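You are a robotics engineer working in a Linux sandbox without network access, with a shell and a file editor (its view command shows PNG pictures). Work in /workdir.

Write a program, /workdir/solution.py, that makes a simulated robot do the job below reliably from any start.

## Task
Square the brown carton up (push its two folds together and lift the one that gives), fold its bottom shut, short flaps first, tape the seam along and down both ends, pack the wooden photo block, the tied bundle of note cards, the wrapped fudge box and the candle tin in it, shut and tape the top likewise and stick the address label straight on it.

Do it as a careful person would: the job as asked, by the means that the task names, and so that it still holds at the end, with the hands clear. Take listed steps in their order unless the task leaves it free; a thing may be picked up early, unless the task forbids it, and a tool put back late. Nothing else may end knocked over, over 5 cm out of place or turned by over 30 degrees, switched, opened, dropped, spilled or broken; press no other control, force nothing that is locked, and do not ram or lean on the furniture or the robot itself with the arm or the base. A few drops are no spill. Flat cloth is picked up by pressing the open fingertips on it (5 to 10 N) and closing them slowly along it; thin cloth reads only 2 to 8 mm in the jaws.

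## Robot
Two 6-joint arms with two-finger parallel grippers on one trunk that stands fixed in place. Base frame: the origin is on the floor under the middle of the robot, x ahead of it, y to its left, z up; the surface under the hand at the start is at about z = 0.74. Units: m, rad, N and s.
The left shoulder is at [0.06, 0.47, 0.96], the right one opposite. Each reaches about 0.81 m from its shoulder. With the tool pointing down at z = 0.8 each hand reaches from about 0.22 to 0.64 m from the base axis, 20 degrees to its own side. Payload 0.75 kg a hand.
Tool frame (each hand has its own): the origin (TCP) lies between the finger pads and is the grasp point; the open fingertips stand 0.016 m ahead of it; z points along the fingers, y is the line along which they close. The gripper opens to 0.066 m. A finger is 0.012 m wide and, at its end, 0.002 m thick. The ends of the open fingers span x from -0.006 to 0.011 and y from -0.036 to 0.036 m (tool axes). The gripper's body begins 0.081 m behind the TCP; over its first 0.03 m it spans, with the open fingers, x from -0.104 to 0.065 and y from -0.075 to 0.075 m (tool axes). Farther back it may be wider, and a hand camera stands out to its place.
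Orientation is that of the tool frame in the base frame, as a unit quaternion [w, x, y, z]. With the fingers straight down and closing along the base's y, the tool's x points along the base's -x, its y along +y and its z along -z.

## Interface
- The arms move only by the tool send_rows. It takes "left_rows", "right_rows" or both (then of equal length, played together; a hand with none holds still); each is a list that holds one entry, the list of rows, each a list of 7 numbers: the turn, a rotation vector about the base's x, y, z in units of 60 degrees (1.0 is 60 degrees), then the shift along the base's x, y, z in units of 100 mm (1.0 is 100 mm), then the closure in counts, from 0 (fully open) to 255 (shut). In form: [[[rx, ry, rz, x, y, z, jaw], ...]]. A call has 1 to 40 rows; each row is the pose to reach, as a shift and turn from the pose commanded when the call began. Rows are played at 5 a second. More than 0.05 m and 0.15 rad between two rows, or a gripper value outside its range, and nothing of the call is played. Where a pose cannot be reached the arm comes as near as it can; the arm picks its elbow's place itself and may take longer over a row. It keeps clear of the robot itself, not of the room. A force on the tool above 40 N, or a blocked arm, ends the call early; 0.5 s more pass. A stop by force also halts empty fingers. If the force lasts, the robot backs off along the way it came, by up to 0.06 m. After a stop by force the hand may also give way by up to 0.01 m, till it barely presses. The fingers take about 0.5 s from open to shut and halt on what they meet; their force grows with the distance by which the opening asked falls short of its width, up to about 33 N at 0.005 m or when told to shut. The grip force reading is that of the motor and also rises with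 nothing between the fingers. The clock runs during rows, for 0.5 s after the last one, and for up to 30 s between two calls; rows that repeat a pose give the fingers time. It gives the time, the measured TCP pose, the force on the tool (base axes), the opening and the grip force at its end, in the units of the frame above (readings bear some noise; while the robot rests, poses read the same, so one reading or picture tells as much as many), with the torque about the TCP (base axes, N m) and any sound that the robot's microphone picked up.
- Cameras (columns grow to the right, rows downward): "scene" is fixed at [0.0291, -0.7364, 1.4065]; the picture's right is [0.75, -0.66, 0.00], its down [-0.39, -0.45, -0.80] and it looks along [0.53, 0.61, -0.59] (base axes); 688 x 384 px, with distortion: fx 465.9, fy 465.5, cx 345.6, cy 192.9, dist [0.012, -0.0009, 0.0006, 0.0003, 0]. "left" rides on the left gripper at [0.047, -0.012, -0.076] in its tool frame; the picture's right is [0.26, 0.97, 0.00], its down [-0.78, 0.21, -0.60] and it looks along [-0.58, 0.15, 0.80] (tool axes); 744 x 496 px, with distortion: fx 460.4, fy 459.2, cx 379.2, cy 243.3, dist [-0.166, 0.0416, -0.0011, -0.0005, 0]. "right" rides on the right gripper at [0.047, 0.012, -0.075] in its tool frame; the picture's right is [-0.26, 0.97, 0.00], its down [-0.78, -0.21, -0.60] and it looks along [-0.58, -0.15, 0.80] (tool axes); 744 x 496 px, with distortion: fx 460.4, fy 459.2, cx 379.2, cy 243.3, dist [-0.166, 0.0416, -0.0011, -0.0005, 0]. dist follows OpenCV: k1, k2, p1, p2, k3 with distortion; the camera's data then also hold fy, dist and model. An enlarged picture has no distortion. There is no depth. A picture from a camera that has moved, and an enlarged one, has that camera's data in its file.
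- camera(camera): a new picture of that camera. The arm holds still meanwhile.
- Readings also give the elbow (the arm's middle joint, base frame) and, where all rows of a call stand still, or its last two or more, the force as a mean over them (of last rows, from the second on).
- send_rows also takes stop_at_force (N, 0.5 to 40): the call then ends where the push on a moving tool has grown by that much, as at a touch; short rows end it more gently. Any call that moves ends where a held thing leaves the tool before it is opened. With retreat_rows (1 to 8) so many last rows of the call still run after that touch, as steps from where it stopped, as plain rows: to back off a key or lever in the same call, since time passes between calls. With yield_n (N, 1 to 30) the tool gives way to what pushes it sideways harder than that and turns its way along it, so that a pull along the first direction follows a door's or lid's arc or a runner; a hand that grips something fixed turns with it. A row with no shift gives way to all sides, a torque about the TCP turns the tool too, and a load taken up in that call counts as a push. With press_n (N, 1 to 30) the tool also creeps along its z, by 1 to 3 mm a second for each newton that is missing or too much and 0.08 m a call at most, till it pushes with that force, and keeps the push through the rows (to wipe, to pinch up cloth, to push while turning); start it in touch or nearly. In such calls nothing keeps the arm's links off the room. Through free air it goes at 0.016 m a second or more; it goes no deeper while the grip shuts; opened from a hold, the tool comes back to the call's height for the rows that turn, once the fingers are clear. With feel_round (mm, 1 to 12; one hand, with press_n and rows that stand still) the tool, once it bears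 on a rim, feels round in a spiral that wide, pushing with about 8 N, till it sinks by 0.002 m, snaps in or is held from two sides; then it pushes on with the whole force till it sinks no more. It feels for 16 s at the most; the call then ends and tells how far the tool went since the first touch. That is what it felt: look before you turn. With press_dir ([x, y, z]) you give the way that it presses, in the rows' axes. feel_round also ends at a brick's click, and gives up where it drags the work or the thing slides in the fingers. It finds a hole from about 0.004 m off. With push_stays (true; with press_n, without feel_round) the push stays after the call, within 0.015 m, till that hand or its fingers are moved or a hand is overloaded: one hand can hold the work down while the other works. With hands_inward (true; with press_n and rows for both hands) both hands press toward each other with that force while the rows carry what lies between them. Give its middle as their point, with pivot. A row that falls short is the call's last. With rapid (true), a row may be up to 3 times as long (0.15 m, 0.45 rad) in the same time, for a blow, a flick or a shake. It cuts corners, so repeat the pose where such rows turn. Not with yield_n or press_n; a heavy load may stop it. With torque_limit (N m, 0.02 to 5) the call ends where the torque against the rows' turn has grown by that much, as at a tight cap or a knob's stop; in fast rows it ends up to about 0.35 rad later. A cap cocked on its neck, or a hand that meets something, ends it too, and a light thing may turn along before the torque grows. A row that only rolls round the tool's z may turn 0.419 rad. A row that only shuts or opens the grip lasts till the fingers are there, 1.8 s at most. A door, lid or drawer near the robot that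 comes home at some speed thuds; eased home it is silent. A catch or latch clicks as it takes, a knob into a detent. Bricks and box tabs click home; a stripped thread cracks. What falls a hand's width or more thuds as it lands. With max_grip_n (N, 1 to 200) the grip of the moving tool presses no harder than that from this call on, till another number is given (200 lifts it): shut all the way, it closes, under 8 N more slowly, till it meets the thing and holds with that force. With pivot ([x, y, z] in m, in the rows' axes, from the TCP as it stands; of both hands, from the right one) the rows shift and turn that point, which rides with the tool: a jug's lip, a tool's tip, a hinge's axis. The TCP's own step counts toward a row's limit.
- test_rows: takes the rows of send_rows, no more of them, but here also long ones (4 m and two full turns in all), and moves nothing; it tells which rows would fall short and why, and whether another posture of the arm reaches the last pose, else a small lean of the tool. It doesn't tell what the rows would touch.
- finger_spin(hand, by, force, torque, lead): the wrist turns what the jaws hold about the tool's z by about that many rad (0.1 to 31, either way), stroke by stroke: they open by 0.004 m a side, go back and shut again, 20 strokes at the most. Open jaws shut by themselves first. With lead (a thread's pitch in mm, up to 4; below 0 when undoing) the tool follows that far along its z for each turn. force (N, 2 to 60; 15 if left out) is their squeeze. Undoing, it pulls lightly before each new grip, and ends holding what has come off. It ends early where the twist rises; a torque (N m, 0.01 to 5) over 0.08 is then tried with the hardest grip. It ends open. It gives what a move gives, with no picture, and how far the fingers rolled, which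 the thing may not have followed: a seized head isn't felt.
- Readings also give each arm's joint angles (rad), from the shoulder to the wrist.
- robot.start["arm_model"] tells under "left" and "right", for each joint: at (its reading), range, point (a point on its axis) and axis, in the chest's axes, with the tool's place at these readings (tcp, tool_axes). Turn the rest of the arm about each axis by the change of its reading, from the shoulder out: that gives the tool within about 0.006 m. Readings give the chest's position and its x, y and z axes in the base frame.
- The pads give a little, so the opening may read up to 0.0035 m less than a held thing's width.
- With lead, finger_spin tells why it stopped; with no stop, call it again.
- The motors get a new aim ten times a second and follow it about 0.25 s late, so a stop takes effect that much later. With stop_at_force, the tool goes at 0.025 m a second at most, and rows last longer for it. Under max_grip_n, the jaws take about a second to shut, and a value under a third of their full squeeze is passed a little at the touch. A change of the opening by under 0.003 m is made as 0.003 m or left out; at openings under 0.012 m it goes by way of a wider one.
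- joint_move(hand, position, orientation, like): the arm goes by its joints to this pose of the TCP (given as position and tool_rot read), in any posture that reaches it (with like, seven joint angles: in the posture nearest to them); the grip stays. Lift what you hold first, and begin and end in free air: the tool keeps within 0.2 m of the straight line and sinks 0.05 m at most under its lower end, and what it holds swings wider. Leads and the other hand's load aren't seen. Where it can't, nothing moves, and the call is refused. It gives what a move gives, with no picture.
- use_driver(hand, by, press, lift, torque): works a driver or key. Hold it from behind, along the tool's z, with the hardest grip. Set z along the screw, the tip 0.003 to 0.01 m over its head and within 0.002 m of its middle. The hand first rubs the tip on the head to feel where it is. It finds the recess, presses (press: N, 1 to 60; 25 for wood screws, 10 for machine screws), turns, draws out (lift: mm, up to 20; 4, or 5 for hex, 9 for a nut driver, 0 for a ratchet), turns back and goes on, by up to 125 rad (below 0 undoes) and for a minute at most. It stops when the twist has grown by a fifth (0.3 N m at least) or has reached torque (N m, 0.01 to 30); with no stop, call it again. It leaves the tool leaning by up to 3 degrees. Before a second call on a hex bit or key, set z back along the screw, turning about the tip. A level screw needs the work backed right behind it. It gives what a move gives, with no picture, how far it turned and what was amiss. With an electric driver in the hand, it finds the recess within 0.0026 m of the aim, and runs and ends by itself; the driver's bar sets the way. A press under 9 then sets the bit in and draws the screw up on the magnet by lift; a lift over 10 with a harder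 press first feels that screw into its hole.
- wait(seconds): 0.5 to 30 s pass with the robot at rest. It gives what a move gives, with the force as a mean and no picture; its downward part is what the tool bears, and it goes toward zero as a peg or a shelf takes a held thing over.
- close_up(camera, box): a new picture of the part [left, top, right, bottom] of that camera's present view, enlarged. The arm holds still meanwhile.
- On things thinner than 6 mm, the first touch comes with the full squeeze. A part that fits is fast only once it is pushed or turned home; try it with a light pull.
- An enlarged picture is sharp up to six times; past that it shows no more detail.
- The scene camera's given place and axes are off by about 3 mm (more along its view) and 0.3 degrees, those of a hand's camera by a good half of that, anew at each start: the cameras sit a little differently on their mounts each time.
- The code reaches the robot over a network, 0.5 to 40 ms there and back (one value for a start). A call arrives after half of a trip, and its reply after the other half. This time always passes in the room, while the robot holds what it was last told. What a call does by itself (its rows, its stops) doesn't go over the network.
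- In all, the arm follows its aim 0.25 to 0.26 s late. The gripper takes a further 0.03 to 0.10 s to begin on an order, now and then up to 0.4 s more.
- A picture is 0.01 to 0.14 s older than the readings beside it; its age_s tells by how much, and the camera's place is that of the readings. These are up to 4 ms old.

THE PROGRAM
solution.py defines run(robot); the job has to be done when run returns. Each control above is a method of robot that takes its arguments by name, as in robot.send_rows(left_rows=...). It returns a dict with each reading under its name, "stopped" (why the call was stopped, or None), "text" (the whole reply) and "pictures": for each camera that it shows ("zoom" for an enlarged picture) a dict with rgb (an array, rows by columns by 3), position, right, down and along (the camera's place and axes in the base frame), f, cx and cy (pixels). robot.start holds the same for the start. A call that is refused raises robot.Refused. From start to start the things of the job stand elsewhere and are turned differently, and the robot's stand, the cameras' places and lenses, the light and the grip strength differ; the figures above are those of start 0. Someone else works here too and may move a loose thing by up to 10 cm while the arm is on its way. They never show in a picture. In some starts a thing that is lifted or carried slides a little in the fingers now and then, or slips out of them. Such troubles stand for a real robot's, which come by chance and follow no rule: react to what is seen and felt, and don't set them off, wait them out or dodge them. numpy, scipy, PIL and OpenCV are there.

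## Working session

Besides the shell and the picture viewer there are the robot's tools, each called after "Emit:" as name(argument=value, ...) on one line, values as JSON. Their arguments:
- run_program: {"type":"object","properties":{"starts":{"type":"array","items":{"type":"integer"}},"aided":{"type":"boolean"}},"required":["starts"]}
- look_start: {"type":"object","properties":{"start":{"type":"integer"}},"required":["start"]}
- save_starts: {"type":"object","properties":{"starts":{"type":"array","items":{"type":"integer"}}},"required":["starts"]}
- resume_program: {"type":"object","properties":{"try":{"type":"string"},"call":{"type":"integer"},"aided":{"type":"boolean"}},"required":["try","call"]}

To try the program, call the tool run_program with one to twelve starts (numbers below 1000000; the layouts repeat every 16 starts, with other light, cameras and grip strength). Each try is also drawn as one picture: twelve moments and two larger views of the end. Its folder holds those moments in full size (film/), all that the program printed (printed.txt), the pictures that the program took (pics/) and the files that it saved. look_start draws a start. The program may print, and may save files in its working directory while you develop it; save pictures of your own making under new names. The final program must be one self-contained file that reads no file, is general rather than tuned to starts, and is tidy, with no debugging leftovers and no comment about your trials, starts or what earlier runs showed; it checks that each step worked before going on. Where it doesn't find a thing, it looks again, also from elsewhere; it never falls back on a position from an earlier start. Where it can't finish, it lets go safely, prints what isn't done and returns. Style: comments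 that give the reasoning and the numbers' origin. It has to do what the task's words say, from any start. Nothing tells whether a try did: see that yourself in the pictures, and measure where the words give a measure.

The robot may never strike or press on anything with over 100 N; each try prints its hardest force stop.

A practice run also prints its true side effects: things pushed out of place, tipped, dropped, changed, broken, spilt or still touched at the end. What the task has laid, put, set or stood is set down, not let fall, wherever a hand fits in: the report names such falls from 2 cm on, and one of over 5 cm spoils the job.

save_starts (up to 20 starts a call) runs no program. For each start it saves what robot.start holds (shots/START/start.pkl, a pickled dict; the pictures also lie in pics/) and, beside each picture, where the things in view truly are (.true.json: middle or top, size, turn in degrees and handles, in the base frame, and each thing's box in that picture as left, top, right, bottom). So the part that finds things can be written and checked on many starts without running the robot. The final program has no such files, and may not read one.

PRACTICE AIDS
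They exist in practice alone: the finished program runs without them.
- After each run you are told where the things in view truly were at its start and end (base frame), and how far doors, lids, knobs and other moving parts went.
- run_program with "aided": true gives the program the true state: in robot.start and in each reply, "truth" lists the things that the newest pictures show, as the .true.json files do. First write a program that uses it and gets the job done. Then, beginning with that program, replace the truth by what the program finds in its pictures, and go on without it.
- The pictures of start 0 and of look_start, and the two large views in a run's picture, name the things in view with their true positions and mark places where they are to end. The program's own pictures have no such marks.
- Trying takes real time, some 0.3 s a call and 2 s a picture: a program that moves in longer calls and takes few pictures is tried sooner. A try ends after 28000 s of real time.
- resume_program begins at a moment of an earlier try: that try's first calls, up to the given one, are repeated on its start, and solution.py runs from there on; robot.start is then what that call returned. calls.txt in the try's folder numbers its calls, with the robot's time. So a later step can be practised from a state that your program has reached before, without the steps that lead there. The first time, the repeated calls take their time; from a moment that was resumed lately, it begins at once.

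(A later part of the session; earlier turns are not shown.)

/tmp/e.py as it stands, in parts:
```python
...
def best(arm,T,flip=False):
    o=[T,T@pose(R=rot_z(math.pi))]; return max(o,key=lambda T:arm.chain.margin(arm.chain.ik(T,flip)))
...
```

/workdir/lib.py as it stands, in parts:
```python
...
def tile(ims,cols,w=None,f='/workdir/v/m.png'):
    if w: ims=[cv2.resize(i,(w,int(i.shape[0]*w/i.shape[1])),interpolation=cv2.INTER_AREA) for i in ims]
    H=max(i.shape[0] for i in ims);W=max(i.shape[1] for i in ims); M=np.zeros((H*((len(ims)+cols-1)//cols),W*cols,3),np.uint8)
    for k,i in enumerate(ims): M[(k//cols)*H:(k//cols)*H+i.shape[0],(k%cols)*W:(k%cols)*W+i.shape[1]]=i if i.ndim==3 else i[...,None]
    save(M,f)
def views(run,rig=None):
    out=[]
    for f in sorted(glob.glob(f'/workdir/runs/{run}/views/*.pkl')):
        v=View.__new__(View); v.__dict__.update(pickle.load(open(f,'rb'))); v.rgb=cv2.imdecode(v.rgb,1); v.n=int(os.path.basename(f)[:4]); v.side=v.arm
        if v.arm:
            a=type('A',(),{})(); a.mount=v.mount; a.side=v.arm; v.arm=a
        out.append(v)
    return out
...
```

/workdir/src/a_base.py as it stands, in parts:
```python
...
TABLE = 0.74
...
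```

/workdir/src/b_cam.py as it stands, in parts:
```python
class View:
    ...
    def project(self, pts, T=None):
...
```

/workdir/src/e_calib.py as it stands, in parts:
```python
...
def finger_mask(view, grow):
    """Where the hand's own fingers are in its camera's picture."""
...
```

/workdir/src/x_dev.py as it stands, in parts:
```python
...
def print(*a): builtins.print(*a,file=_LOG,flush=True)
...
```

```bash
cd /workdir; cat e23.py e24.py e26.py e27.py e29.py
```

```text
RESUME=('042_start11','shorts2')
def main(d,L,R):
    B=box_frame(d); P=lambda *p:apply(B,p); ex,ey=B[:3,0],B[:3,1]
    T=at_tip(P(0,-0.0718,0.207),lean(B,15,0,(0,1,0)))
    if R.chain.margin(R.chain.ik(T))<R.chain.margin(R.chain.ik(T@pose(R=rot_z(math.pi)))): T=T@pose(R=rot_z(math.pi))
    print(R.chain.ik(T))
    d.play({L:d.by_joints(L,PARK['left']),R:d.by_joints(R,shifted(T,Z*0.07))},{R:100}); d.go(R,T); d.grip(R,SHUT); d.show(R); d.cstate('pinched')
    B2=pose((0.375,-0.01,TABLE),rot_z(-50*DEG)); M=inv(B)@T
    d.play({R:[blend(B,B2,s)@M for s in np.linspace(0,1,16)[1:]]}); d.settle(R); d.grip(R,100); d.shift(R,Z*0.07); d.cstate('moved')
    B=box_frame(d); print(B[:3,3]); ex,ey=B[:3,0],B[:3,1]; B=B2 if B[0,0]<0 else B; ex,ey=B[:3,0],B[:3,1]
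    def long(s,th):
        r=0.055; t=th*DEG; p=vec(0,0.069-r*math.sin(t)+0.006*math.cos(t),0.167+r*math.cos(t)+0.006*math.sin(t))*vec(1,-s,1)
        p[0]=s*np.interp(th,(50,90),(0,0.008))
        return at_tip(P(*p),lean(B,s*35,-s*33,(0,s,0)))
    d.play({L:d.by_joints(L,shifted(long(-1,-15),Z*0.06)),R:d.by_joints(R,shifted(long(1,-15),Z*0.06))},{L:SHUT,R:SHUT})
    d.both(long(-1,-15),long(1,-15)); d.cstate('pre'); print(L.q,R.q)
    def arc2(a,b,f):
        ts=np.linspace(a,b,int(abs(b-a)/8)+2)[1:]
        for s,arm in ((-1,L),(1,R)): arm.push=-f*(-s*ey*math.cos(b*DEG)+Z*math.sin(b*DEG))
        d.play({L:[long(-1,t) for t in ts],R:[long(1,t) for t in ts]}); d.cstate(b); rel(d,B,L,R)
    for a,b,f in ((-15,25,3),(25,60,6),(60,90,6)): arc2(a,b,f)
    d.call('wait',seconds=7)
    arc2(90,30,0); d.both(shifted(L.goal,Z*0.05-ex*0.05),shifted(R.goal,Z*0.05+ex*0.05)); d.cstate('free'); d.mark('longs')
    T=at_tip(P(-0.06,0,0.23),lean(B,-20,0,(0,-1,0)))
    d.play({L:d.by_joints(L,T),R:d.by_joints(R,PARK['right'])},{L:110,R:OPEN})
    L.push=-Z*10; d.go(L,at_tip(P(-0.06,0,0.171),T[:3,:3]),step=0.006); d.cstate('hold'); rel(d,B,L)
    d.look(R); print(d.truth['red tape gun'],R.offset); d.mem['B']=B; d.mark('hold')
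    G=gun_frame(d); H=grip_b()
    for delta in np.arange(2,12,0.5)*DEG:
        PP,A=gun_path(R,G,H,vec(0.42,-0.48,0),gun_at(P(0.2,0,0.125),-ex,0),delta)
        if all(R.chain.margin(R.chain.ik(T,True)-R.offset)>0.03 and R.chain.ik(T,True)[3]>0 for T in PP): break
    print('delta',delta/DEG)
    d.swing(R,shifted(PP[0],Z*0.2),True); d.show(R); print(R.q); R.flip=True
    d.go(R,shifted(PP[0],Z*0.05)); d.settle(R); d.go(R,PP[0],step=0.015); d.show(R); d.grip(R,SHUT); d.show(R); d.look(R); gstate(d,H)
    d.play({R:PP[1:8]}); d.show(R); d.look(R); gstate(d,H)
    R.load,R.load_at=0.3,apply(inv(H),(-0.13,0.045,0))
    d.play({R:PP[8:]}); d.show(R); d.look(R); gstate(d,H)
    R.load=0.4
    d.play({R:A}); d.show(R); print(R.q); d.look(R); gstate(d,H); szoom(d,P(0.2,0,0.2),90)
    d.mem.update(H=H,B=B); d.mark('gun')
RESUME=('050_start11','gun')
def main(d,L,R):
    d.cstate(); B=box_frame(d); P=lambda *p:apply(B,p); ex,ey=B[:3,0],B[:3,1]; s=-ex; print(B[:3,3])
    H=inv(pose((0.007-0.008,0.0025,0.005)))@d.mem['H']; d.mem.update(H=H,B=B); R.push_at=inv(H)[:3,3]
    def st(tag):
        G=R.pose@inv(H); print(f'[{d.n}]',tag,'roller',np.round(apply(inv(B),G[:3,3])*1e3,1),'F',np.round(R.force@B[:3,:3],1),'LF',np.round(L.force@B[:3,:3],1)); d.cstate()
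    def go(x,z,al,f=(0,0),**kw):
        R.push=-ex*f[0]-Z*f[1]; d.go(R,gun_at(P(x,0,z),s,al*DEG)@H,step=0.008,**kw); st((x,z,al))
    R.load=0.75
    go(0.14,0.119,25)
    go(0.114,0.119,25,(3,0))
    go(0.114,0.175,25,(3,0))
    go(0.113,0.19,25,(0,0)); go(0.095,0.19,20,(0,0)); go(0.095,0.179,20,(0,3))
    go(0.06,0.179,10,(0,3))
    go(0.02,0.179,0,(0,3)); szoom(d,P(0.06,0,0.16))
    L.push=np.zeros(3); d.shift(L,Z*0.03); d.shift(L,-ex*0.07+ey*0.03+Z*0.02); Rl=lean(B,-15,40,(-1,-0.3,0)); Rl=Rl if Rl[2,0]>0 else Rl@rot_z(math.pi)
    d.swing(L,at_tip(P(-0.13,0.057,0.22),Rl)); d.go(L,at_tip(P(-0.04,0.057,0.2),Rl),jaw=SHUT); print(L.q)
    L.push=-Z*12; d.go(L,at_tip(P(-0.04,0.057,0.171),Rl),step=0.008); rel(d,B,L); d.mark('half')
    go(-0.03,0.179,-15,(0,3)); go(-0.07,0.179,-30,(0,3)); go(-0.10,0.179,-42,(0,3)); d.look(L)
    go(-0.122,0.181,-45,(0,0)); go(-0.122,0.163,-45); go(-0.114,0.163,-45,(-3,0));
    go(-0.114,0.14,-45,(-3,0)); go(-0.114,0.118,-45,(-3,0)); d.look(L); d.mark('down')
    for al in (-40,-35,-30,-25,-20): go(-0.114,0.118,al,(-3,0))
    go(-0.14,0.118,-20); d.mark('off')
RESUME=('052_start11','half')
def main(d,L,R):
    B=d.mem['B']; P=lambda *p:apply(B,p); ex,ey=B[:3,0],B[:3,1]; s=-ex; H=inv(pose((0.000,-0.0035,0)))@d.mem['H']; d.mem['H']=H; R.push_at=inv(H)[:3,3]; y=0.0
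    def go(x,z,al,f=(0,0),say=True,**kw):
        R.push=-ex*f[0]-Z*f[1]; d.go(R,gun_at(P(x,y,z),s,al*DEG)@H,step=0.008,**kw)
        G=R.pose@inv(H)
        if say: print(f'[{d.n}]',(x,z,al),np.round(apply(inv(B),G[:3,3])*1e3,1),'al',round(math.degrees(math.asin(G[:3,0]@s)),1))
        return 'snap' in d.last['text']
    for k,depth in enumerate((0.068,0.062,0.056)):
        z=0.169-depth; al=-58
        if k: go(-0.15,0.21,-20,say=0); go(-0.03,0.2,-20,say=0); go(-0.03,0.179,-20,(0,3))
        go(-0.10,0.179,al,(0,3))
        go(-0.122,0.181,al,(0,0),0); go(-0.122,0.155,al); go(-0.114,0.155,al,(-2.5,0));
        go(-0.114,0.13,al,(-2.5,1.5)); go(-0.114,z,al,(-2.5,1.5))
        for a in (-46,-42,-38,-34,-30):
            if go(-0.114,z,a,(-2.5,0)): break
        go(-0.14,z,-38,say=0)
    go(-0.16,0.21,-10,say=0)
    L.push=np.zeros(3); d.shift(L,Z*0.03+ey*0.03); d.shift(L,Z*0.03+ey*0.02-ex*0.08,jaw=OPEN)
    go(-0.05,0.25,0,say=0); d.swing(L,eye_pose(L,P(-0.27,0.08,0.2),P(-0.1,0,0.13),30*DEG)); d.look(L); d.cstate(); d.mark('taped')
RESUME=('056_start11','taped')
def main(d,L,R):
    B=d.mem['B']; P=lambda *p:apply(B,p); ex,ey=B[:3,0],B[:3,1]; H=d.mem['H']; R.push=np.zeros(3)
    d.shift(L,Z*0.1); d.swing(L,PARK['left'])
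    G=pose((0.47,-0.47,0),np.eye(3))
    t=[t for e in pickle.load(open('/workdir/runs/050_start11/log.pkl','rb')) for t in e[4] or [] if t['name']=='red tape gun'][0]; print(t)
    G=pose(t['centre'],rot_z(t['yaw']*DEG))@pose((0.1455,-0.0475,0))
    PP,A=gun_path(R,G,H,vec(0.42,-0.48,0),gun_at(P(0.2,0,0.125),-ex,0),7.5*DEG)
    d.go(R,gun_at(P(0.2,0,0.25),-ex,0)@H); d.go(R,A[-1]); d.play({R:A[::-1]}); d.show(R); d.look(R); gstate(d,H)
    R.load=0.4; d.play({R:PP[:7:-1]}); d.show(R); d.look(R); gstate(d,H)
    R.load=0; d.play({R:PP[7::-1]}); d.show(R); d.grip(R,OPEN); d.shift(R,Z*0.06); d.look(R); gstate(d); d.shift(R,Z*0.14)
    R.push_at=vec(0,0,TIP); d.swing(R,PARK['right']); d.cstate(); d.mark('gundown')
    B=box_frame(d); print(B[:3,3])
    def hand(s,x,y,z,psi,phi,lam,off=0):
        M=pose((x,y,z),rot_z((psi+180)*DEG)@rot(X,phi*DEG))
        lam=lam*0.6 if s<0 and lam>0 else lam
        Rm=aim(-vec(s*math.cos(lam*DEG),0,math.sin(lam*DEG)),Y)
        if Rm[2,0]*s<0: Rm=Rm@rot_z(math.pi)
        return M@at_tip(vec(s*(0.1035+off),0,0),Rm),M[:3,0]
    k0=vec(B[0,3],B[1,3],0.84,math.degrees(math.atan2(B[1,0],B[0,0]))+180,0,30)
    up=lambda s:shifted(hand(s,*k0,0.04)[0],Z*0.15)
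    d.swing(R,up(1)); d.swing(L,up(-1),True); print(L.q,R.q)
    d.both(hand(-1,*k0,0.04)[0],hand(1,*k0,0.04)[0],jaws={L:OPEN,R:OPEN}); d.both(hand(-1,*k0,0.004)[0],hand(1,*k0,0.004)[0],step=0.01); rel(d,B,L,R); d.cstate()
    f=10
    def to(k1,n):
        nonlocal k0
        ks=[k0+(k1-k0)*(i+1)/n for i in range(n)]; k0=k1; e=hand(1,*ks[n//2])[1]; L.push,R.push=e*f,-e*f
        d.play({L:[hand(-1,*k)[0] for k in ks],R:[hand(1,*k)[0] for k in ks]}); d.cstate(k1); rel(d,pose(k1[:3],rot_z((k1[3]+180)*DEG)),L,R)
    to(k0,3); to(k0+vec(0,0,0.03,0,0,0),5); to(vec(0.39,-0.03,0.88,110,0,22),8); to(vec(0.4,-0.05,0.885,90,0,15),8)
    to(vec(0.4,-0.05,0.885,90,90,0),14); to(vec(0.4,-0.05,0.885,90,180,-18),14); to(vec(0.375,-0.05,0.83,90,180,-38),8); to(vec(0.375,-0.05,0.808,90,180,-38),6)
    L.push=R.push=np.zeros(3); d.both(hand(-1,*k0,0.0)[0],hand(1,*k0,0.0)[0]); d.both(hand(-1,*k0,0.04)[0],hand(1,*k0,0.04)[0],step=0.01); d.both(shifted(L.goal,Z*0.15),shifted(R.goal,Z*0.15))
    d.swing(L,PARK['left']); d.swing(R,PARK['right']); d.cstate('up'); print(d.truth['brown carton'],d.truth.get('brown carton inside')); d.mark('upright')
RESUME=('057_start11','gundown')
def main(d,L,R):
    B=box_frame(d); print(B[:3,3])
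    def hand(s,x,y,z,psi,phi,lam,off=0):
        M=pose((x,y,z),rot_z((psi+180)*DEG)@rot(X,phi*DEG))
        Rm=aim(-vec(s*math.cos(lam*DEG),0,math.sin(lam*DEG)),Y)
        if Rm[2,0]*cam[s]<0: Rm=Rm@rot_z(math.pi)
        return M@at_tip(vec(s*(0.1035+off),0,0),Rm),M[:3,0]
    def to(k1,n,f,off=0,say=True):
        nonlocal k0
        ks=[k0+(k1-k0)*(i+1)/n for i in range(n)]; k0=k1; e=hand(1,*ks[n//2])[1]; L.push,R.push=e*f,-e*f
        d.play({L:[hand(-1,*k,off)[0] for k in ks],R:[hand(1,*k,off)[0] for k in ks]})
        if say: d.cstate(k1); rel(d,pose(k1[:3],rot_z((k1[3]+180)*DEG)),L,R)
    def come(h=0.1):
        d.play({a:d.by_joints(a,shifted(hand(s,*k0,0.03)[0],Z*h)) for s,a in((-1,L),(1,R))},{L:OPEN,R:OPEN})
        d.both(hand(-1,*k0,0.03)[0],hand(1,*k0,0.03)[0]); d.both(hand(-1,*k0,0.004)[0],hand(1,*k0,0.004)[0],step=0.01)
    def leave(h=0.1):
        to(k0,1,0,0.002,0); d.both(hand(-1,*k0,0.035)[0],hand(1,*k0,0.035)[0],step=0.012); d.both(shifted(L.goal,Z*h),shifted(R.goal,Z*h))
    cam={-1:-1,1:1}
    k0=vec(B[0,3],B[1,3],0.885,math.degrees(math.atan2(B[1,0],B[0,0]))+180,0,60)
    come(0.07); to(k0,2,3); to(vec(0.41,-0.1,0.885,90,0,60),14,3); leave(0.05); d.cstate('slid')
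    cam={-1:1,1:1}
    k0=vec(0.41,-0.1,0.845,90,0,8); come(0.08); d.mark('near')
    to(k0,2,8); to(k0+vec(0,0,0.04,0,0,-3),6,8); to(vec(0.41,-0.1,0.885,90,90,0),14,8); to(vec(0.41,-0.1,0.885,90,180,-5),14,8); to(vec(0.41,-0.1,0.82,90,180,-8),6,8); to(vec(0.41,-0.1,0.805,90,180,-8),4,8)
    leave(0.18); d.play({L:d.by_joints(L,PARK['left']),R:d.by_joints(R,PARK['right'])}); d.cstate('up'); d.mark('upright')
    B=ubox(d); P=lambda *p:apply(B,p)
    T=best(R,at_tip(P(0,-0.0718,0.14),lean(B,15,0,(0,1,0))))
    d.play({R:d.by_joints(R,shifted(T,Z*0.07))},{R:100}); d.go(R,T); d.grip(R,SHUT); d.show(R)
    B2=pose((0.375,-0.01,TABLE),rot_z(-50*DEG)); M=inv(B)@T
    d.play({R:[blend(B,B2,s)@M for s in np.linspace(0,1,16)[1:]]}); d.settle(R); d.grip(R,100); d.shift(R,Z*0.07); d.cstate('moved'); d.mark('moved')
    B=ubox(d); print(B[:3,3]); B=B if abs(B[0,3]-0.375)<0.02 and B[2,3]>0 and abs(B[1,3]+0.01)<0.02 else B2; ex,ey=B[:3,0],B[:3,1]
    def out(s,th):
        r=0.052; t=th*DEG; p=vec(0,0.069+r*math.sin(t)-0.006*math.cos(t),0.097+r*math.cos(t)+0.006*math.sin(t))*vec(1,-s,1)
        return at_tip(P(*p),lean(B,s*np.interp(th,(0,90),(24,10)),-s*np.interp(th,(0,90),(0,10)),(0,-s,0)))
    d.play({L:d.by_joints(L,shifted(out(-1,-10),Z*0.05)),R:d.by_joints(R,shifted(out(1,-10),Z*0.05))},{L:SHUT,R:SHUT})
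    d.both(out(-1,-10),out(1,-10)); d.cstate('pre')
    def arc(a,b,f):
        ts=np.linspace(a,b,int(abs(b-a)/8)+2)[1:]
        for s,arm in ((-1,L),(1,R)): arm.push=f*(-s*ey*math.cos(b*DEG)-Z*math.sin(b*DEG))
        d.play({L:[out(-1,t) for t in ts],R:[out(1,t) for t in ts]}); d.cstate(b); rel(d,B,L,R)
    for a,b,f in ((-10,25,2),(25,60,4),(60,100,5)): arc(a,b,f)
    d.call('wait',seconds=6); arc(100,30,0); d.both(shifted(L.goal,Z*0.08-ex*0.03),shifted(R.goal,Z*0.08+ex*0.03)); d.play({L:d.by_joints(L,PARK['left']),R:d.by_joints(R,PARK['right'])},{L:OPEN,R:OPEN}); d.cstate('free'); d.mark('splayed')
```

```bash
cd /workdir; cat e12.py e30.py e31.py e32.py des.py vw.py; python3 layouts.py; ls runs | tail -50
```

```text
RESUME=('039_start11','over')
def main(d,L,R):
    span=lambda th:math.sqrt(0.2**2+0.14**2+2*0.2*0.14*math.cos(th*DEG)); extra=0.0047
    def hold(s):
        th,mx,my,mz,yaw,sl,roll,bl,br=s
        M=rot_z(yaw*DEG)@rot_y(-sl*DEG)@rot(X,-roll*DEG); e1,e2,e3=M.T; h=(span(th)+extra)/2; m=vec(mx,my,mz)
        def tool(z): return np.column_stack([-e2,np.cross(z,-e2),z])
        return at_tip(m-e1*h,tool(e1*math.cos(bl*DEG)-e3*math.sin(bl*DEG))),at_tip(m+e1*h,tool(-e1*math.cos(br*DEG)-e3*math.sin(br*DEG)))@pose((0,0.033,0))
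    s0=vec(70,0.42,-0.12,0.74+0.138,-70,0,90,0,0)
    def to(n=10,**kw):
        nonlocal s0
        s1=s0.copy()
        for k,v in kw.items(): s1['th mx my mz yaw'.split().index(k)]=v
        PP=[hold(s0+(s1-s0)*(k+1)/n) for k in range(n)]; s0=s1
        d.play({L:[p[0] for p in PP],R:[p[1] for p in PP]}); d.cstate(kw)
    to(th=112); to(4,mz=0.9); to(12,mx=0.385,my=-0.06,yaw=-72); to(th=70)
    d.both(shifted(L.goal,Z*0.15+Y*0.02),shifted(R.goal,Z*0.15-Y*0.02)); d.cstate('up')
    B=box_frame(d); print(B[:3,3]); P=lambda *p:apply(B,p)
    if B[0,3]>0.405: B=pose((0.385,-0.06,TABLE),rot_z(-106*DEG))
    d.mark('placed')
    def short(s,th,r,ax):
        t=th*DEG; p=vec(0.098-r*math.sin(t)+0.006*math.cos(t),0.0,0.163+r*math.cos(t)+0.006*math.sin(t))*vec(s,1,1)
        return at_tip(P(*p),lean(B,s*ax,0,(-1,0,0)))
    ex=B[:3,0]
    d.play({L:d.by_joints(L,shifted(short(-1,0,0.05,40),-ex*0.04+Z*0.06)),R:d.by_joints(R,shifted(short(1,0,0.05,40),ex*0.04+Z*0.06))},{L:SHUT,R:SHUT})
    d.both(short(-1,-10,0.05,40),short(1,-10,0.05,40)); d.cstate('pre'); rel(d,B,L,R)
    rr=lambda t:np.interp(t,(0,90,140),(0.05,0.042,0.04)); ax=lambda t:np.interp(t,(0,90,140),(40,30,20))
    def arc(a,b):
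        ts=np.linspace(a,b,int(abs(b-a)/8)+2)[1:]
        d.play({L:[short(-1,t,rr(t),ax(t)) for t in ts],R:[short(1,t,rr(t),ax(t)) for t in ts]}); d.cstate(b); rel(d,B,L,R)
    for a,b in ((-10,5),(5,15),(15,30),(30,45),(45,70),(70,90)): arc(a,b)
    d.look(L); d.look(R)
    d.mark('short90')
    arc(90,0)
RESUME=('059_start11','splayed')
def main(d,L,R):
    B=pose((0.371,-0.011,TABLE),rot_z(-55*DEG)); P=lambda *p:apply(B,p); ex,ey=B[:3,0],B[:3,1]
    def st(n):
        v=d.look(L); t=d.now.get(n); c=d.now.get('brown carton inside'); print(f'[{d.n}]',n[-6:],t and (np.round(apply(inv(B),t['centre'])*1e3,1),t['yaw'],t['tilt']),'box',c and (c['top'],c['yaw']),'F',L.force,'w',L.width)
    for n,(x,y),cam,push in (('wooden photo block',(-0.018,0),1,-1),('tied bundle of note cards',(0.012,0),1,1),('wrapped fudge box',(0,0.032),-1,0),('candle tin',(0,-0.036),1,0)):
        t=d.truth[n]; h=t['size'][2]; c=np.array(t['centre']); depth=0.012 if h<0.03 else 0.014
        opts=[]
        for lam in (0,5,-5,10,-10):
            Rp=aim(-Z,ex); Rp=Rp if Rp[:3,0]@ey*cam>0 else Rp@rot_z(math.pi); Rp=Rp@rot_y(lam*DEG)
            place=at_tip(P(x,y,0.0075+h-depth),Rp); I=pose(P(x,y,0.0075+h/2),B[:3,:3])
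            for k in ((0,180) if 'tin' not in n else range(0,360,30)):
                pick=pose(c,rot_z((t['yaw']+k)*DEG))@inv(I)@place
                opts.append((min(L.chain.margin(L.chain.ik(T)) for T in (pick,shifted(pick,Z*0.08),place,shifted(place,Z*0.1)))-abs(lam)*0.02,lam,pick,place))
        m,lam,pick,place=max(opts,key=lambda o:o[0]); print(n,m,lam)
        d.play({L:d.by_joints(L,shifted(pick,Z*0.08))},{L:OPEN}); d.go(L,shifted(pick,Z*0.03)); d.settle(L); d.go(L,pick,step=0.012); d.show(L)
        d.grip(L,SHUT,max_grip_n=12); d.show(L); L.load=0.08
        d.shift(L,Z*0.08); st(n)
        high=turned(shifted(place,Z*0.17),np.cross(Z,unit(P(0,0,0)*vec(1,1,0)-L.chain.shoulder*vec(1,1,0))),-15*DEG,tip_of(place)+Z*0.17)
        d.shift(L,Z*0.1); d.swing(L,high); d.go(L,shifted(place,Z*0.1)); d.settle(L); d.go(L,shifted(place,Z*0.01),step=0.015); d.settle(L); d.go(L,place,step=0.005); rel(d,B,L); st(n)
        L.load=0; d.grip(L,int(255*(1-(t['size'][0]+0.008)/0.066))); d.shift(L,Z*0.03,step=0.01); st(n)
        if push:
            Rp=place[:3,:3]; x0=x-push*(t['size'][0]/2+0.008)
            d.go(L,at_tip(P(x0,0,0.045),Rp),jaw=SHUT); d.settle(L); d.go(L,at_tip(P(x0,0,0.017),Rp),step=0.01); rel(d,B,L)
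            d.go(L,at_tip(P(push*0.008,0,0.017),Rp),step=0.005)
            for j in (170,85,0): d.grip(L,j)
            rel(d,B,L); d.grip(L,40); d.go(L,at_tip(P(0,0,0.05),Rp)); st(n)
        d.go(L,shifted(place,Z*0.1),high); 
    d.swing(L,eye_pose(L,P(-0.08,0,0.35),P(0,0,0),0)); d.look(L); d.swing(L,PARK['left']); d.cstate(); d.mark('packed')
RESUME=('057_start11','gundown')
def main(d,L,R):
    B=box_frame(d); t=d.truth['address label']; F=pose(t['centre'],rot_z((t['yaw']+90)*DEG)); fx=F[:3,0]
    def pinch(F,x,lam,z=0): return F@at_tip(vec(x,0,z),aim(vec(math.cos(lam*DEG),0,-math.sin(lam*DEG)),Z))
    def st(tag,p=None):
        szoom(d,L.tip if p is None else p,50); t=d.now.get('address label'); print(f'[{d.n}]',tag,t and {k:v for k,v in t.items() if k not in('name','box')},'tip',np.round(L.tip,4),'F',L.force,'w',L.width)
    d.swing(L,eye_pose(L,apply(F,(-0.2,0.04,0.2)),F[:3,3],0)); d.look(L)
    d.swing(L,shifted(pinch(F,-0.1,15),Z*0.1),True); d.go(L,pinch(F,-0.09,15,0.004),jaw=170); d.settle(L); d.look(L); print(L.q)
    d.go(L,pinch(F,-0.04,15,-0.001),step=0.01); d.settle(L); d.look(L); st('at'); d.grip(L,SHUT); st('shut'); d.look(L)
    d.shift(L,Z*0.01-fx*0.01,step=0.005); st('1'); d.shift(L,Z*0.01-fx*0.04,step=0.008); st('2'); d.shift(L,Z*0.03-fx*0.05,step=0.008); st('3'); d.look(L); d.shift(L,Z*0.12); st('up'); d.mark('label')
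    T=B@pose((0,0,0.169))
    d.swing(L,pinch(T,-0.04,15,0.06),True); st('over'); d.look(L)
    d.swing(R,eye_pose(R,apply(T,(0.05,-0.25,0.08)),apply(T,(0,0,0.03)),0)); d.look(R); d.mark('over')
RESUME=('061_start11','over')
def main(d,L,R):
    B=box_frame(d); T=B@pose((0,0,0.169)); ex=B[:3,0]
    def pinch(F,x,lam,z=0): return F@at_tip(vec(x,0,z),aim(vec(math.cos(lam*DEG),0,-math.sin(lam*DEG)),Z))
    def st(tag,src=None):
        d.look(src) if src else szoom(d,T[:3,3],60); t=d.now.get('address label'); c=d.now.get('brown carton'); print(f'[{d.n}]',tag,t and (np.round(apply(inv(T),t['centre'])*1e3,1),t['yaw'],t['tilt'],np.round((np.array(t['foot_top_z'])-0.909)*1e3)),c and (c['centre'],c['yaw'])); rel(d,T,L,R)
    d.go(L,pinch(T,-0.026,15,0.062)); d.settle(L); st('a',R)
    d.go(L,pinch(T,-0.028,15,0.042),step=0.005); st('b',R)
    d.go(L,pinch(T,-0.036,17,0.024),step=0.005); st('c',R)
    d.go(L,pinch(T,-0.040,20,0.011),step=0.004); st('d',R)
    def pr(x,z,y=0): return T@at_tip(vec(x,y,z),aim(vec(-0.2,0,-1),-Y))
    d.shift(R,Z*0.15); d.play({R:d.by_joints(R,pr(0.04,0.06))},{R:90}); R.push=-Z*6; d.go(R,pr(0.04,0.002),step=0.008); st('pressed'); d.go(R,pr(0.005,0.002),step=0.008); st('rubbed'); d.mark('pressed')
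    d.grip(L,225); st('open'); d.shift(L,-ex*0.012,step=0.004); st('out1'); d.shift(L,-ex*0.03,step=0.008); st('out2'); d.shift(L,-ex*0.05+Z*0.08); st('out3')
    d.swing(L,PARK['left'])
    d.go(R,pr(-0.047,0.002),step=0.008); st('near'); R.push=np.zeros(3); d.shift(R,Z*0.05); st('off')
    d.grip(R,OPEN); d.swing(R,eye_pose(R,apply(T,(0.05,-0.22,0.03)),apply(T,(0,0,0.0)),0)); st('side',R); d.shift(R,Z*0.1); d.swing(R,PARK['right']); st('end')
from lib import *
exec(open('gunlib.py').read())
rig=fake_rig(11); L,R=rig.arms
def skin(T,w=0,beyond=0): return apply(T,np.r_[HAND_SKIN,finger_skin(w,beyond)])
def hh(A,B,wa=0,wb=0):
    a,b=skin(A,wa),skin(B,wb)
    return min(clearance(a,[s.moved(B) for s in HAND]),clearance(b,[s.moved(A) for s in HAND]),np.linalg.norm(apply(A,finger_skin(wa,0.02))[:,None]-apply(B,finger_skin(wb,0.02))[None],axis=2).min())
def mg(arm,Ts,flip=False):
    Q=[arm.chain.ik(T,flip) for T in Ts]
    if any(q is None for q in Q): return -1
    return round(float(min(arm.chain.margin(q) for q in Q)),2)
def box(x,y,psi): return pose((x,y,TABLE),rot_z((psi+180)*DEG))
import sys
from lib import *
a=sys.argv[1:]; run=a.pop(0) if a and '_' in a[0] else last()
V=views(run); cols=int(a[0]) if a else 3; w=int(a[1]) if len(a)>1 else 560
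if len(a)>2: V=[v for v in V if str(v.n) in a[2:]] if not a[2].startswith('-') else V[int(a[2]):]
ims=[]
for v in V:
    im=v.rgb.copy(); cv2.putText(im,f'{v.n} {v.side}',(3,18),0,0.7,(255,255,0),2); ims.append(im)
tile(ims,cols,w)
{"name": "brown carton", "centre": [0.412, -0.117, 0.742], "size": [0.2, 0.096, 0.004], "yaw": -108.0, "tilt": 0, "foot_top_z": [0.74, 0.743], "box": [56, 39, 62, 48]}
{"name": "wooden photo block", "centre": [0.334, 0.068, 0.752], "size": [0.054, 0.076, 0.024], "yaw": -99.0, "tilt": 0, "foot_top_z": [0.74, 0.764], "box": [247, 28, 344, 144]}
{"name": "brown carton inside", "top": [0.372, -0.103, 0.813], "size": [0.188, 0.128], "yaw": -108.0}
{"name": "tied bundle of note cards", "centre": [0.471, 0.064, 0.75], "size": [0.052, 0.074, 0.02], "yaw": -57.0, "tilt": 0, "foot_top_z": [0.74, 0.76], "box": [217, 176, 298, 259]}
{"name": "wrapped fudge box", "centre": [0.403, 0.172, 0.757], "size": [0.05, 0.068, 0.034], "yaw": 76.0, "tilt": 0, "foot_top_z": [0.74, 0.774], "box": [344, 145, 431, 240]}
{"name": "candle tin", "centre": [0.489, 0.232, 0.757], "size": [0.052, 0.052, 0.035], "yaw": 77.0, "tilt": 0, "foot_top_z": [0.74, 0.775], "box": [389, 251, 440, 308]}
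{"name": "address label", "centre": [0.593, 0.147, 0.815], "size": [0.076, 0.114, 0.0], "yaw": -115.0, "tilt": 0, "foot_top_z": [0.814, 0.816], "box": [244, 318, 370, 409]}
{"name": "brown carton back wall", "centre": [0.368, -0.249, 0.751], "moves": "turns", "axis": [-0.95, 0.31, 0.0], "pivot": [0.337, -0.344, 0.749], "now": 178.0, "shut_open": [90.0, 0.0], "box": [-11, 1, 63, 126]}
{"name": "brown carton right wall", "centre": [0.358, -0.278, 0.744], "moves": "turns", "axis": [-0.95, 0.31, 0.0], "pivot": [0.38, -0.212, 0.743], "now": 2.0, "shut_open": [90.0, 0.0]}
{"name": "brown carton left wall", "centre": [0.421, -0.088, 0.748], "moves": "turns", "axis": [-0.95, 0.31, 0.0], "pivot": [0.399, -0.154, 0.749], "now": 2.0, "shut_open": [90.0, 0.0], "box": [32, 40, 159, 123]}
{"name": "label feeder", "centre": [0.593, 0.198, 0.777], "size": [0.12, 0.118, 0.075], "yaw": -53.0, "tilt": 0, "foot_top_z": [0.74, 0.815], "box": [155, 189, 352, 376]}
{"name": "carton leaflet", "centre": [0.725, -0.278, 0.873], "size": [0.42, 0.193, 0.265], "yaw": -91.0, "tilt": 0, "foot_top_z": [0.74, 1.005], "box": [-13, 286, 225, 518]}
028_start11
029_start11
030_start11
031_start11
032_start11
033_start11
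034_start11
035_start11
036_start11
037_start11
038_start11
039_start11
040_start11
041_start11
042_start11
043_start11
044_start11
045_start11
046_start16
046_start17
046_start18
046_start19
046_start20
046_start21
046_start22
046_start23
047_start11
048_start11
049_start11
050_start11
051_start11
052_start11
053_start11
054_start11
055_start11
056_start11
057_start11
058_start11
059_start11
060_start11
061_start11
062_start11
063_start24
063_start25
063_start26
063_start27
063_start28
063_start29
063_start30
063_start31
```

View /workdir/v/m.png

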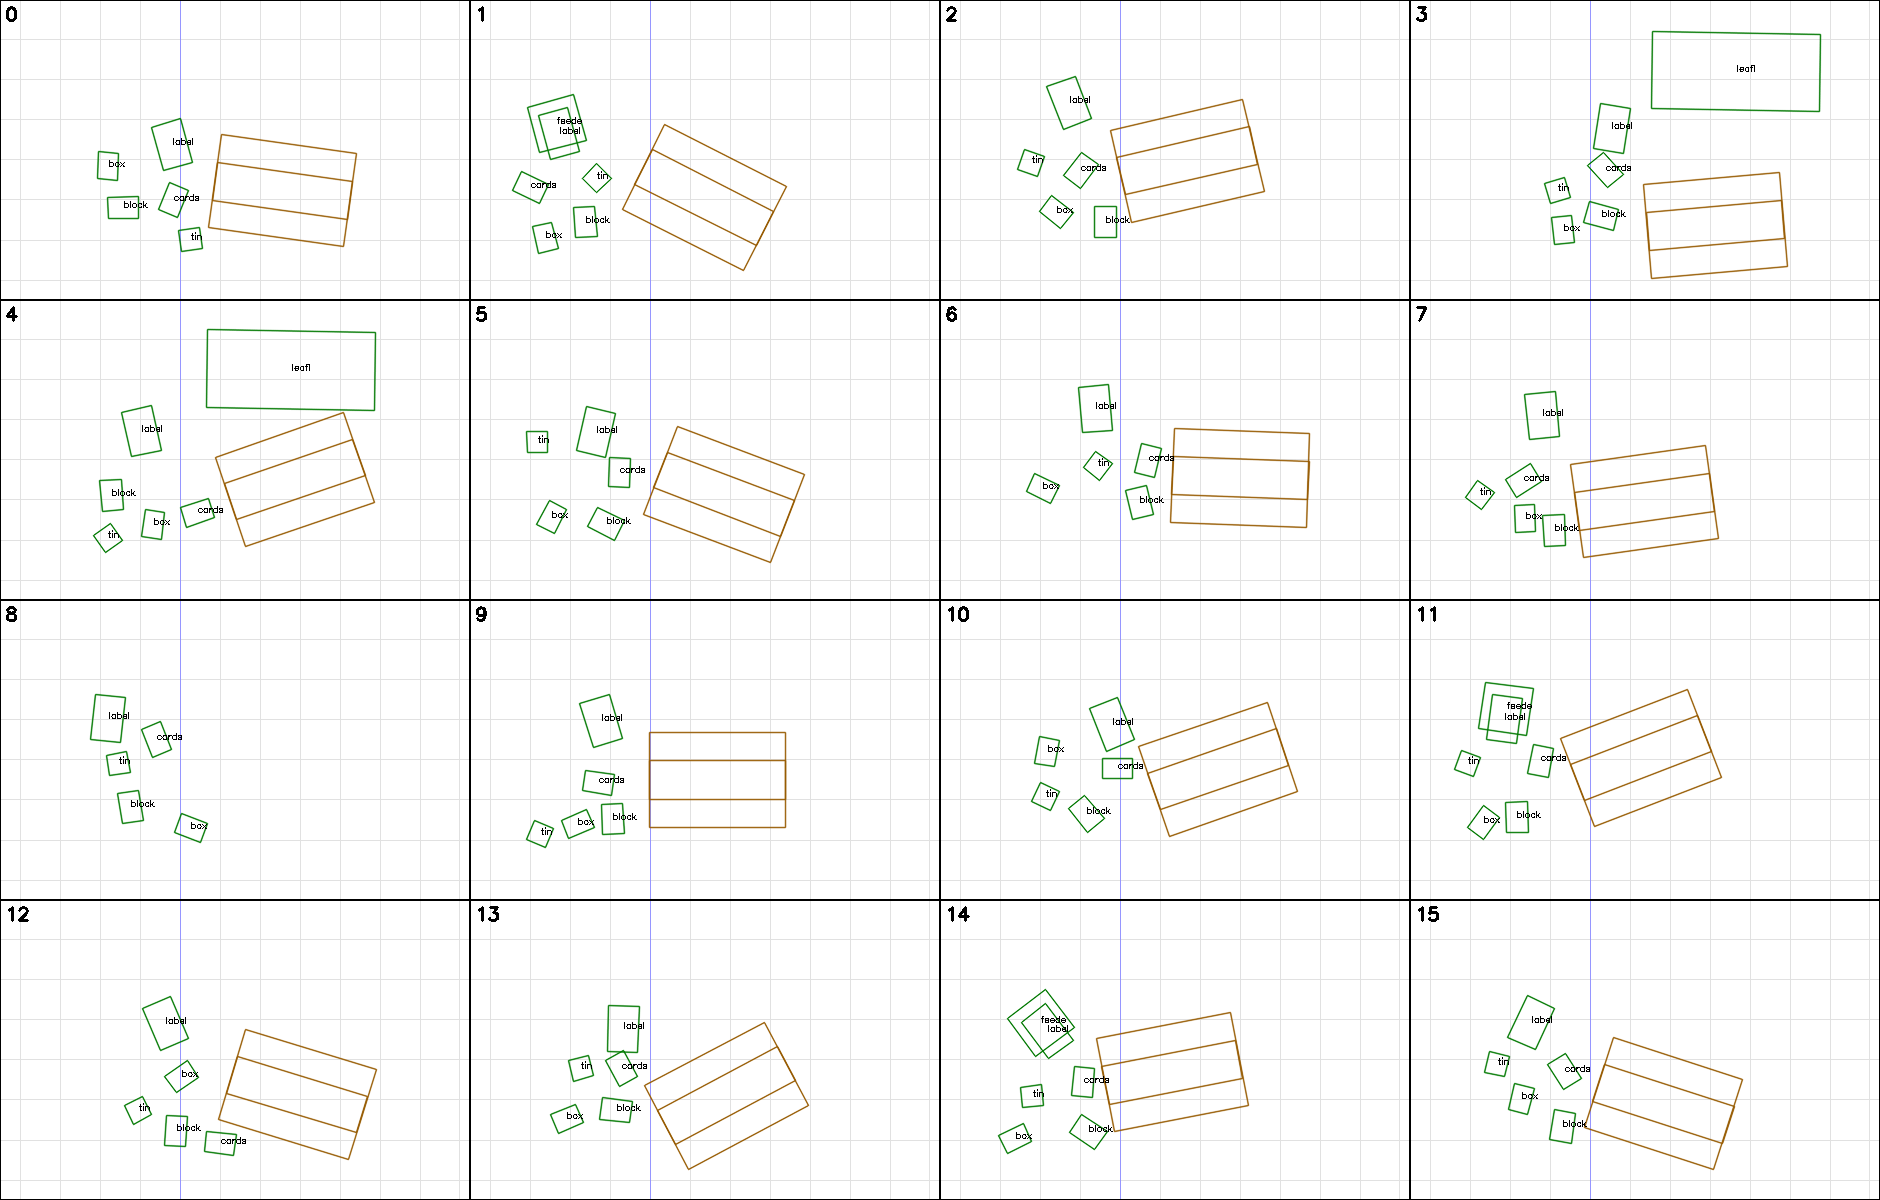

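```bash
cd /workdir; cat > s1.py <<'E'
from lib import *
RUNS=[f'046_start{n}' for n in range(16,24)]+[f'063_start{n}' for n in range(24,32)]
def mosaic(V,z=TABLE,res=0.002):
    xs=np.arange(0.85,0.15,-res); ys=np.arange(0.5,-0.85,-res)
    P=np.stack(np.broadcast_arrays(xs[:,None],ys[None,:],z),-1)
    out=np.zeros(P.shape,np.uint8); best=np.full(P.shape[:2],9.)
    for v in V:
        uv=v.project(P).astype(np.float32); ok=cv2.remap((~finger_mask(v,10)).astype(np.uint8),uv[...,0],uv[...,1],cv2.INTER_NEAREST)>0
        d=np.linalg.norm(P[...,:2]-v.T[:2,3],axis=-1); m=ok&(d<best); best[m]=d[m]
        out[m]=cv2.remap(v.rgb,uv[...,0],uv[...,1],cv2.INTER_LINEAR)[m]
    return out
if __name__=='__main__':
    ims=[]
    for r in RUNS[8:]:
        V=views(r); print([ (v.n,v.side) for v in V][-8:]); ims.append(mosaic(V[-7:-1]))
    tile(ims,3,640)
E
python3 s1.py
```

```text
[(35, None), (37, 'left'), (39, 'left'), (42, 'right'), (44, 'right'), (47, 'right'), (49, 'right'), (51, None)]
[(35, None), (37, 'left'), (39, 'left'), (42, 'right'), (44, 'right'), (47, 'right'), (49, 'right'), (51, None)]
[(35, None), (37, 'left'), (39, 'left'), (42, 'right'), (44, 'right'), (47, 'right'), (49, 'right'), (51, None)]
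[(35, None), (37, 'left'), (39, 'left'), (42, 'right'), (44, 'right'), (47, 'right'), (49, 'right'), (51, None)]
[(35, None), (37, 'left'), (39, 'left'), (42, 'right'), (44, 'right'), (47, 'right'), (49, 'right'), (51, None)]
[(35, None), (37, 'left'), (39, 'left'), (42, 'right'), (44, 'right'), (47, 'right'), (49, 'right'), (51, None)]
[(35, None), (37, 'left'), (39, 'left'), (42, 'right'), (44, 'right'), (47, 'right'), (49, 'right'), (51, None)]
[(35, None), (37, 'left'), (39, 'left'), (42, 'right'), (44, 'right'), (47, 'right'), (49, 'right'), (51, None)]
```

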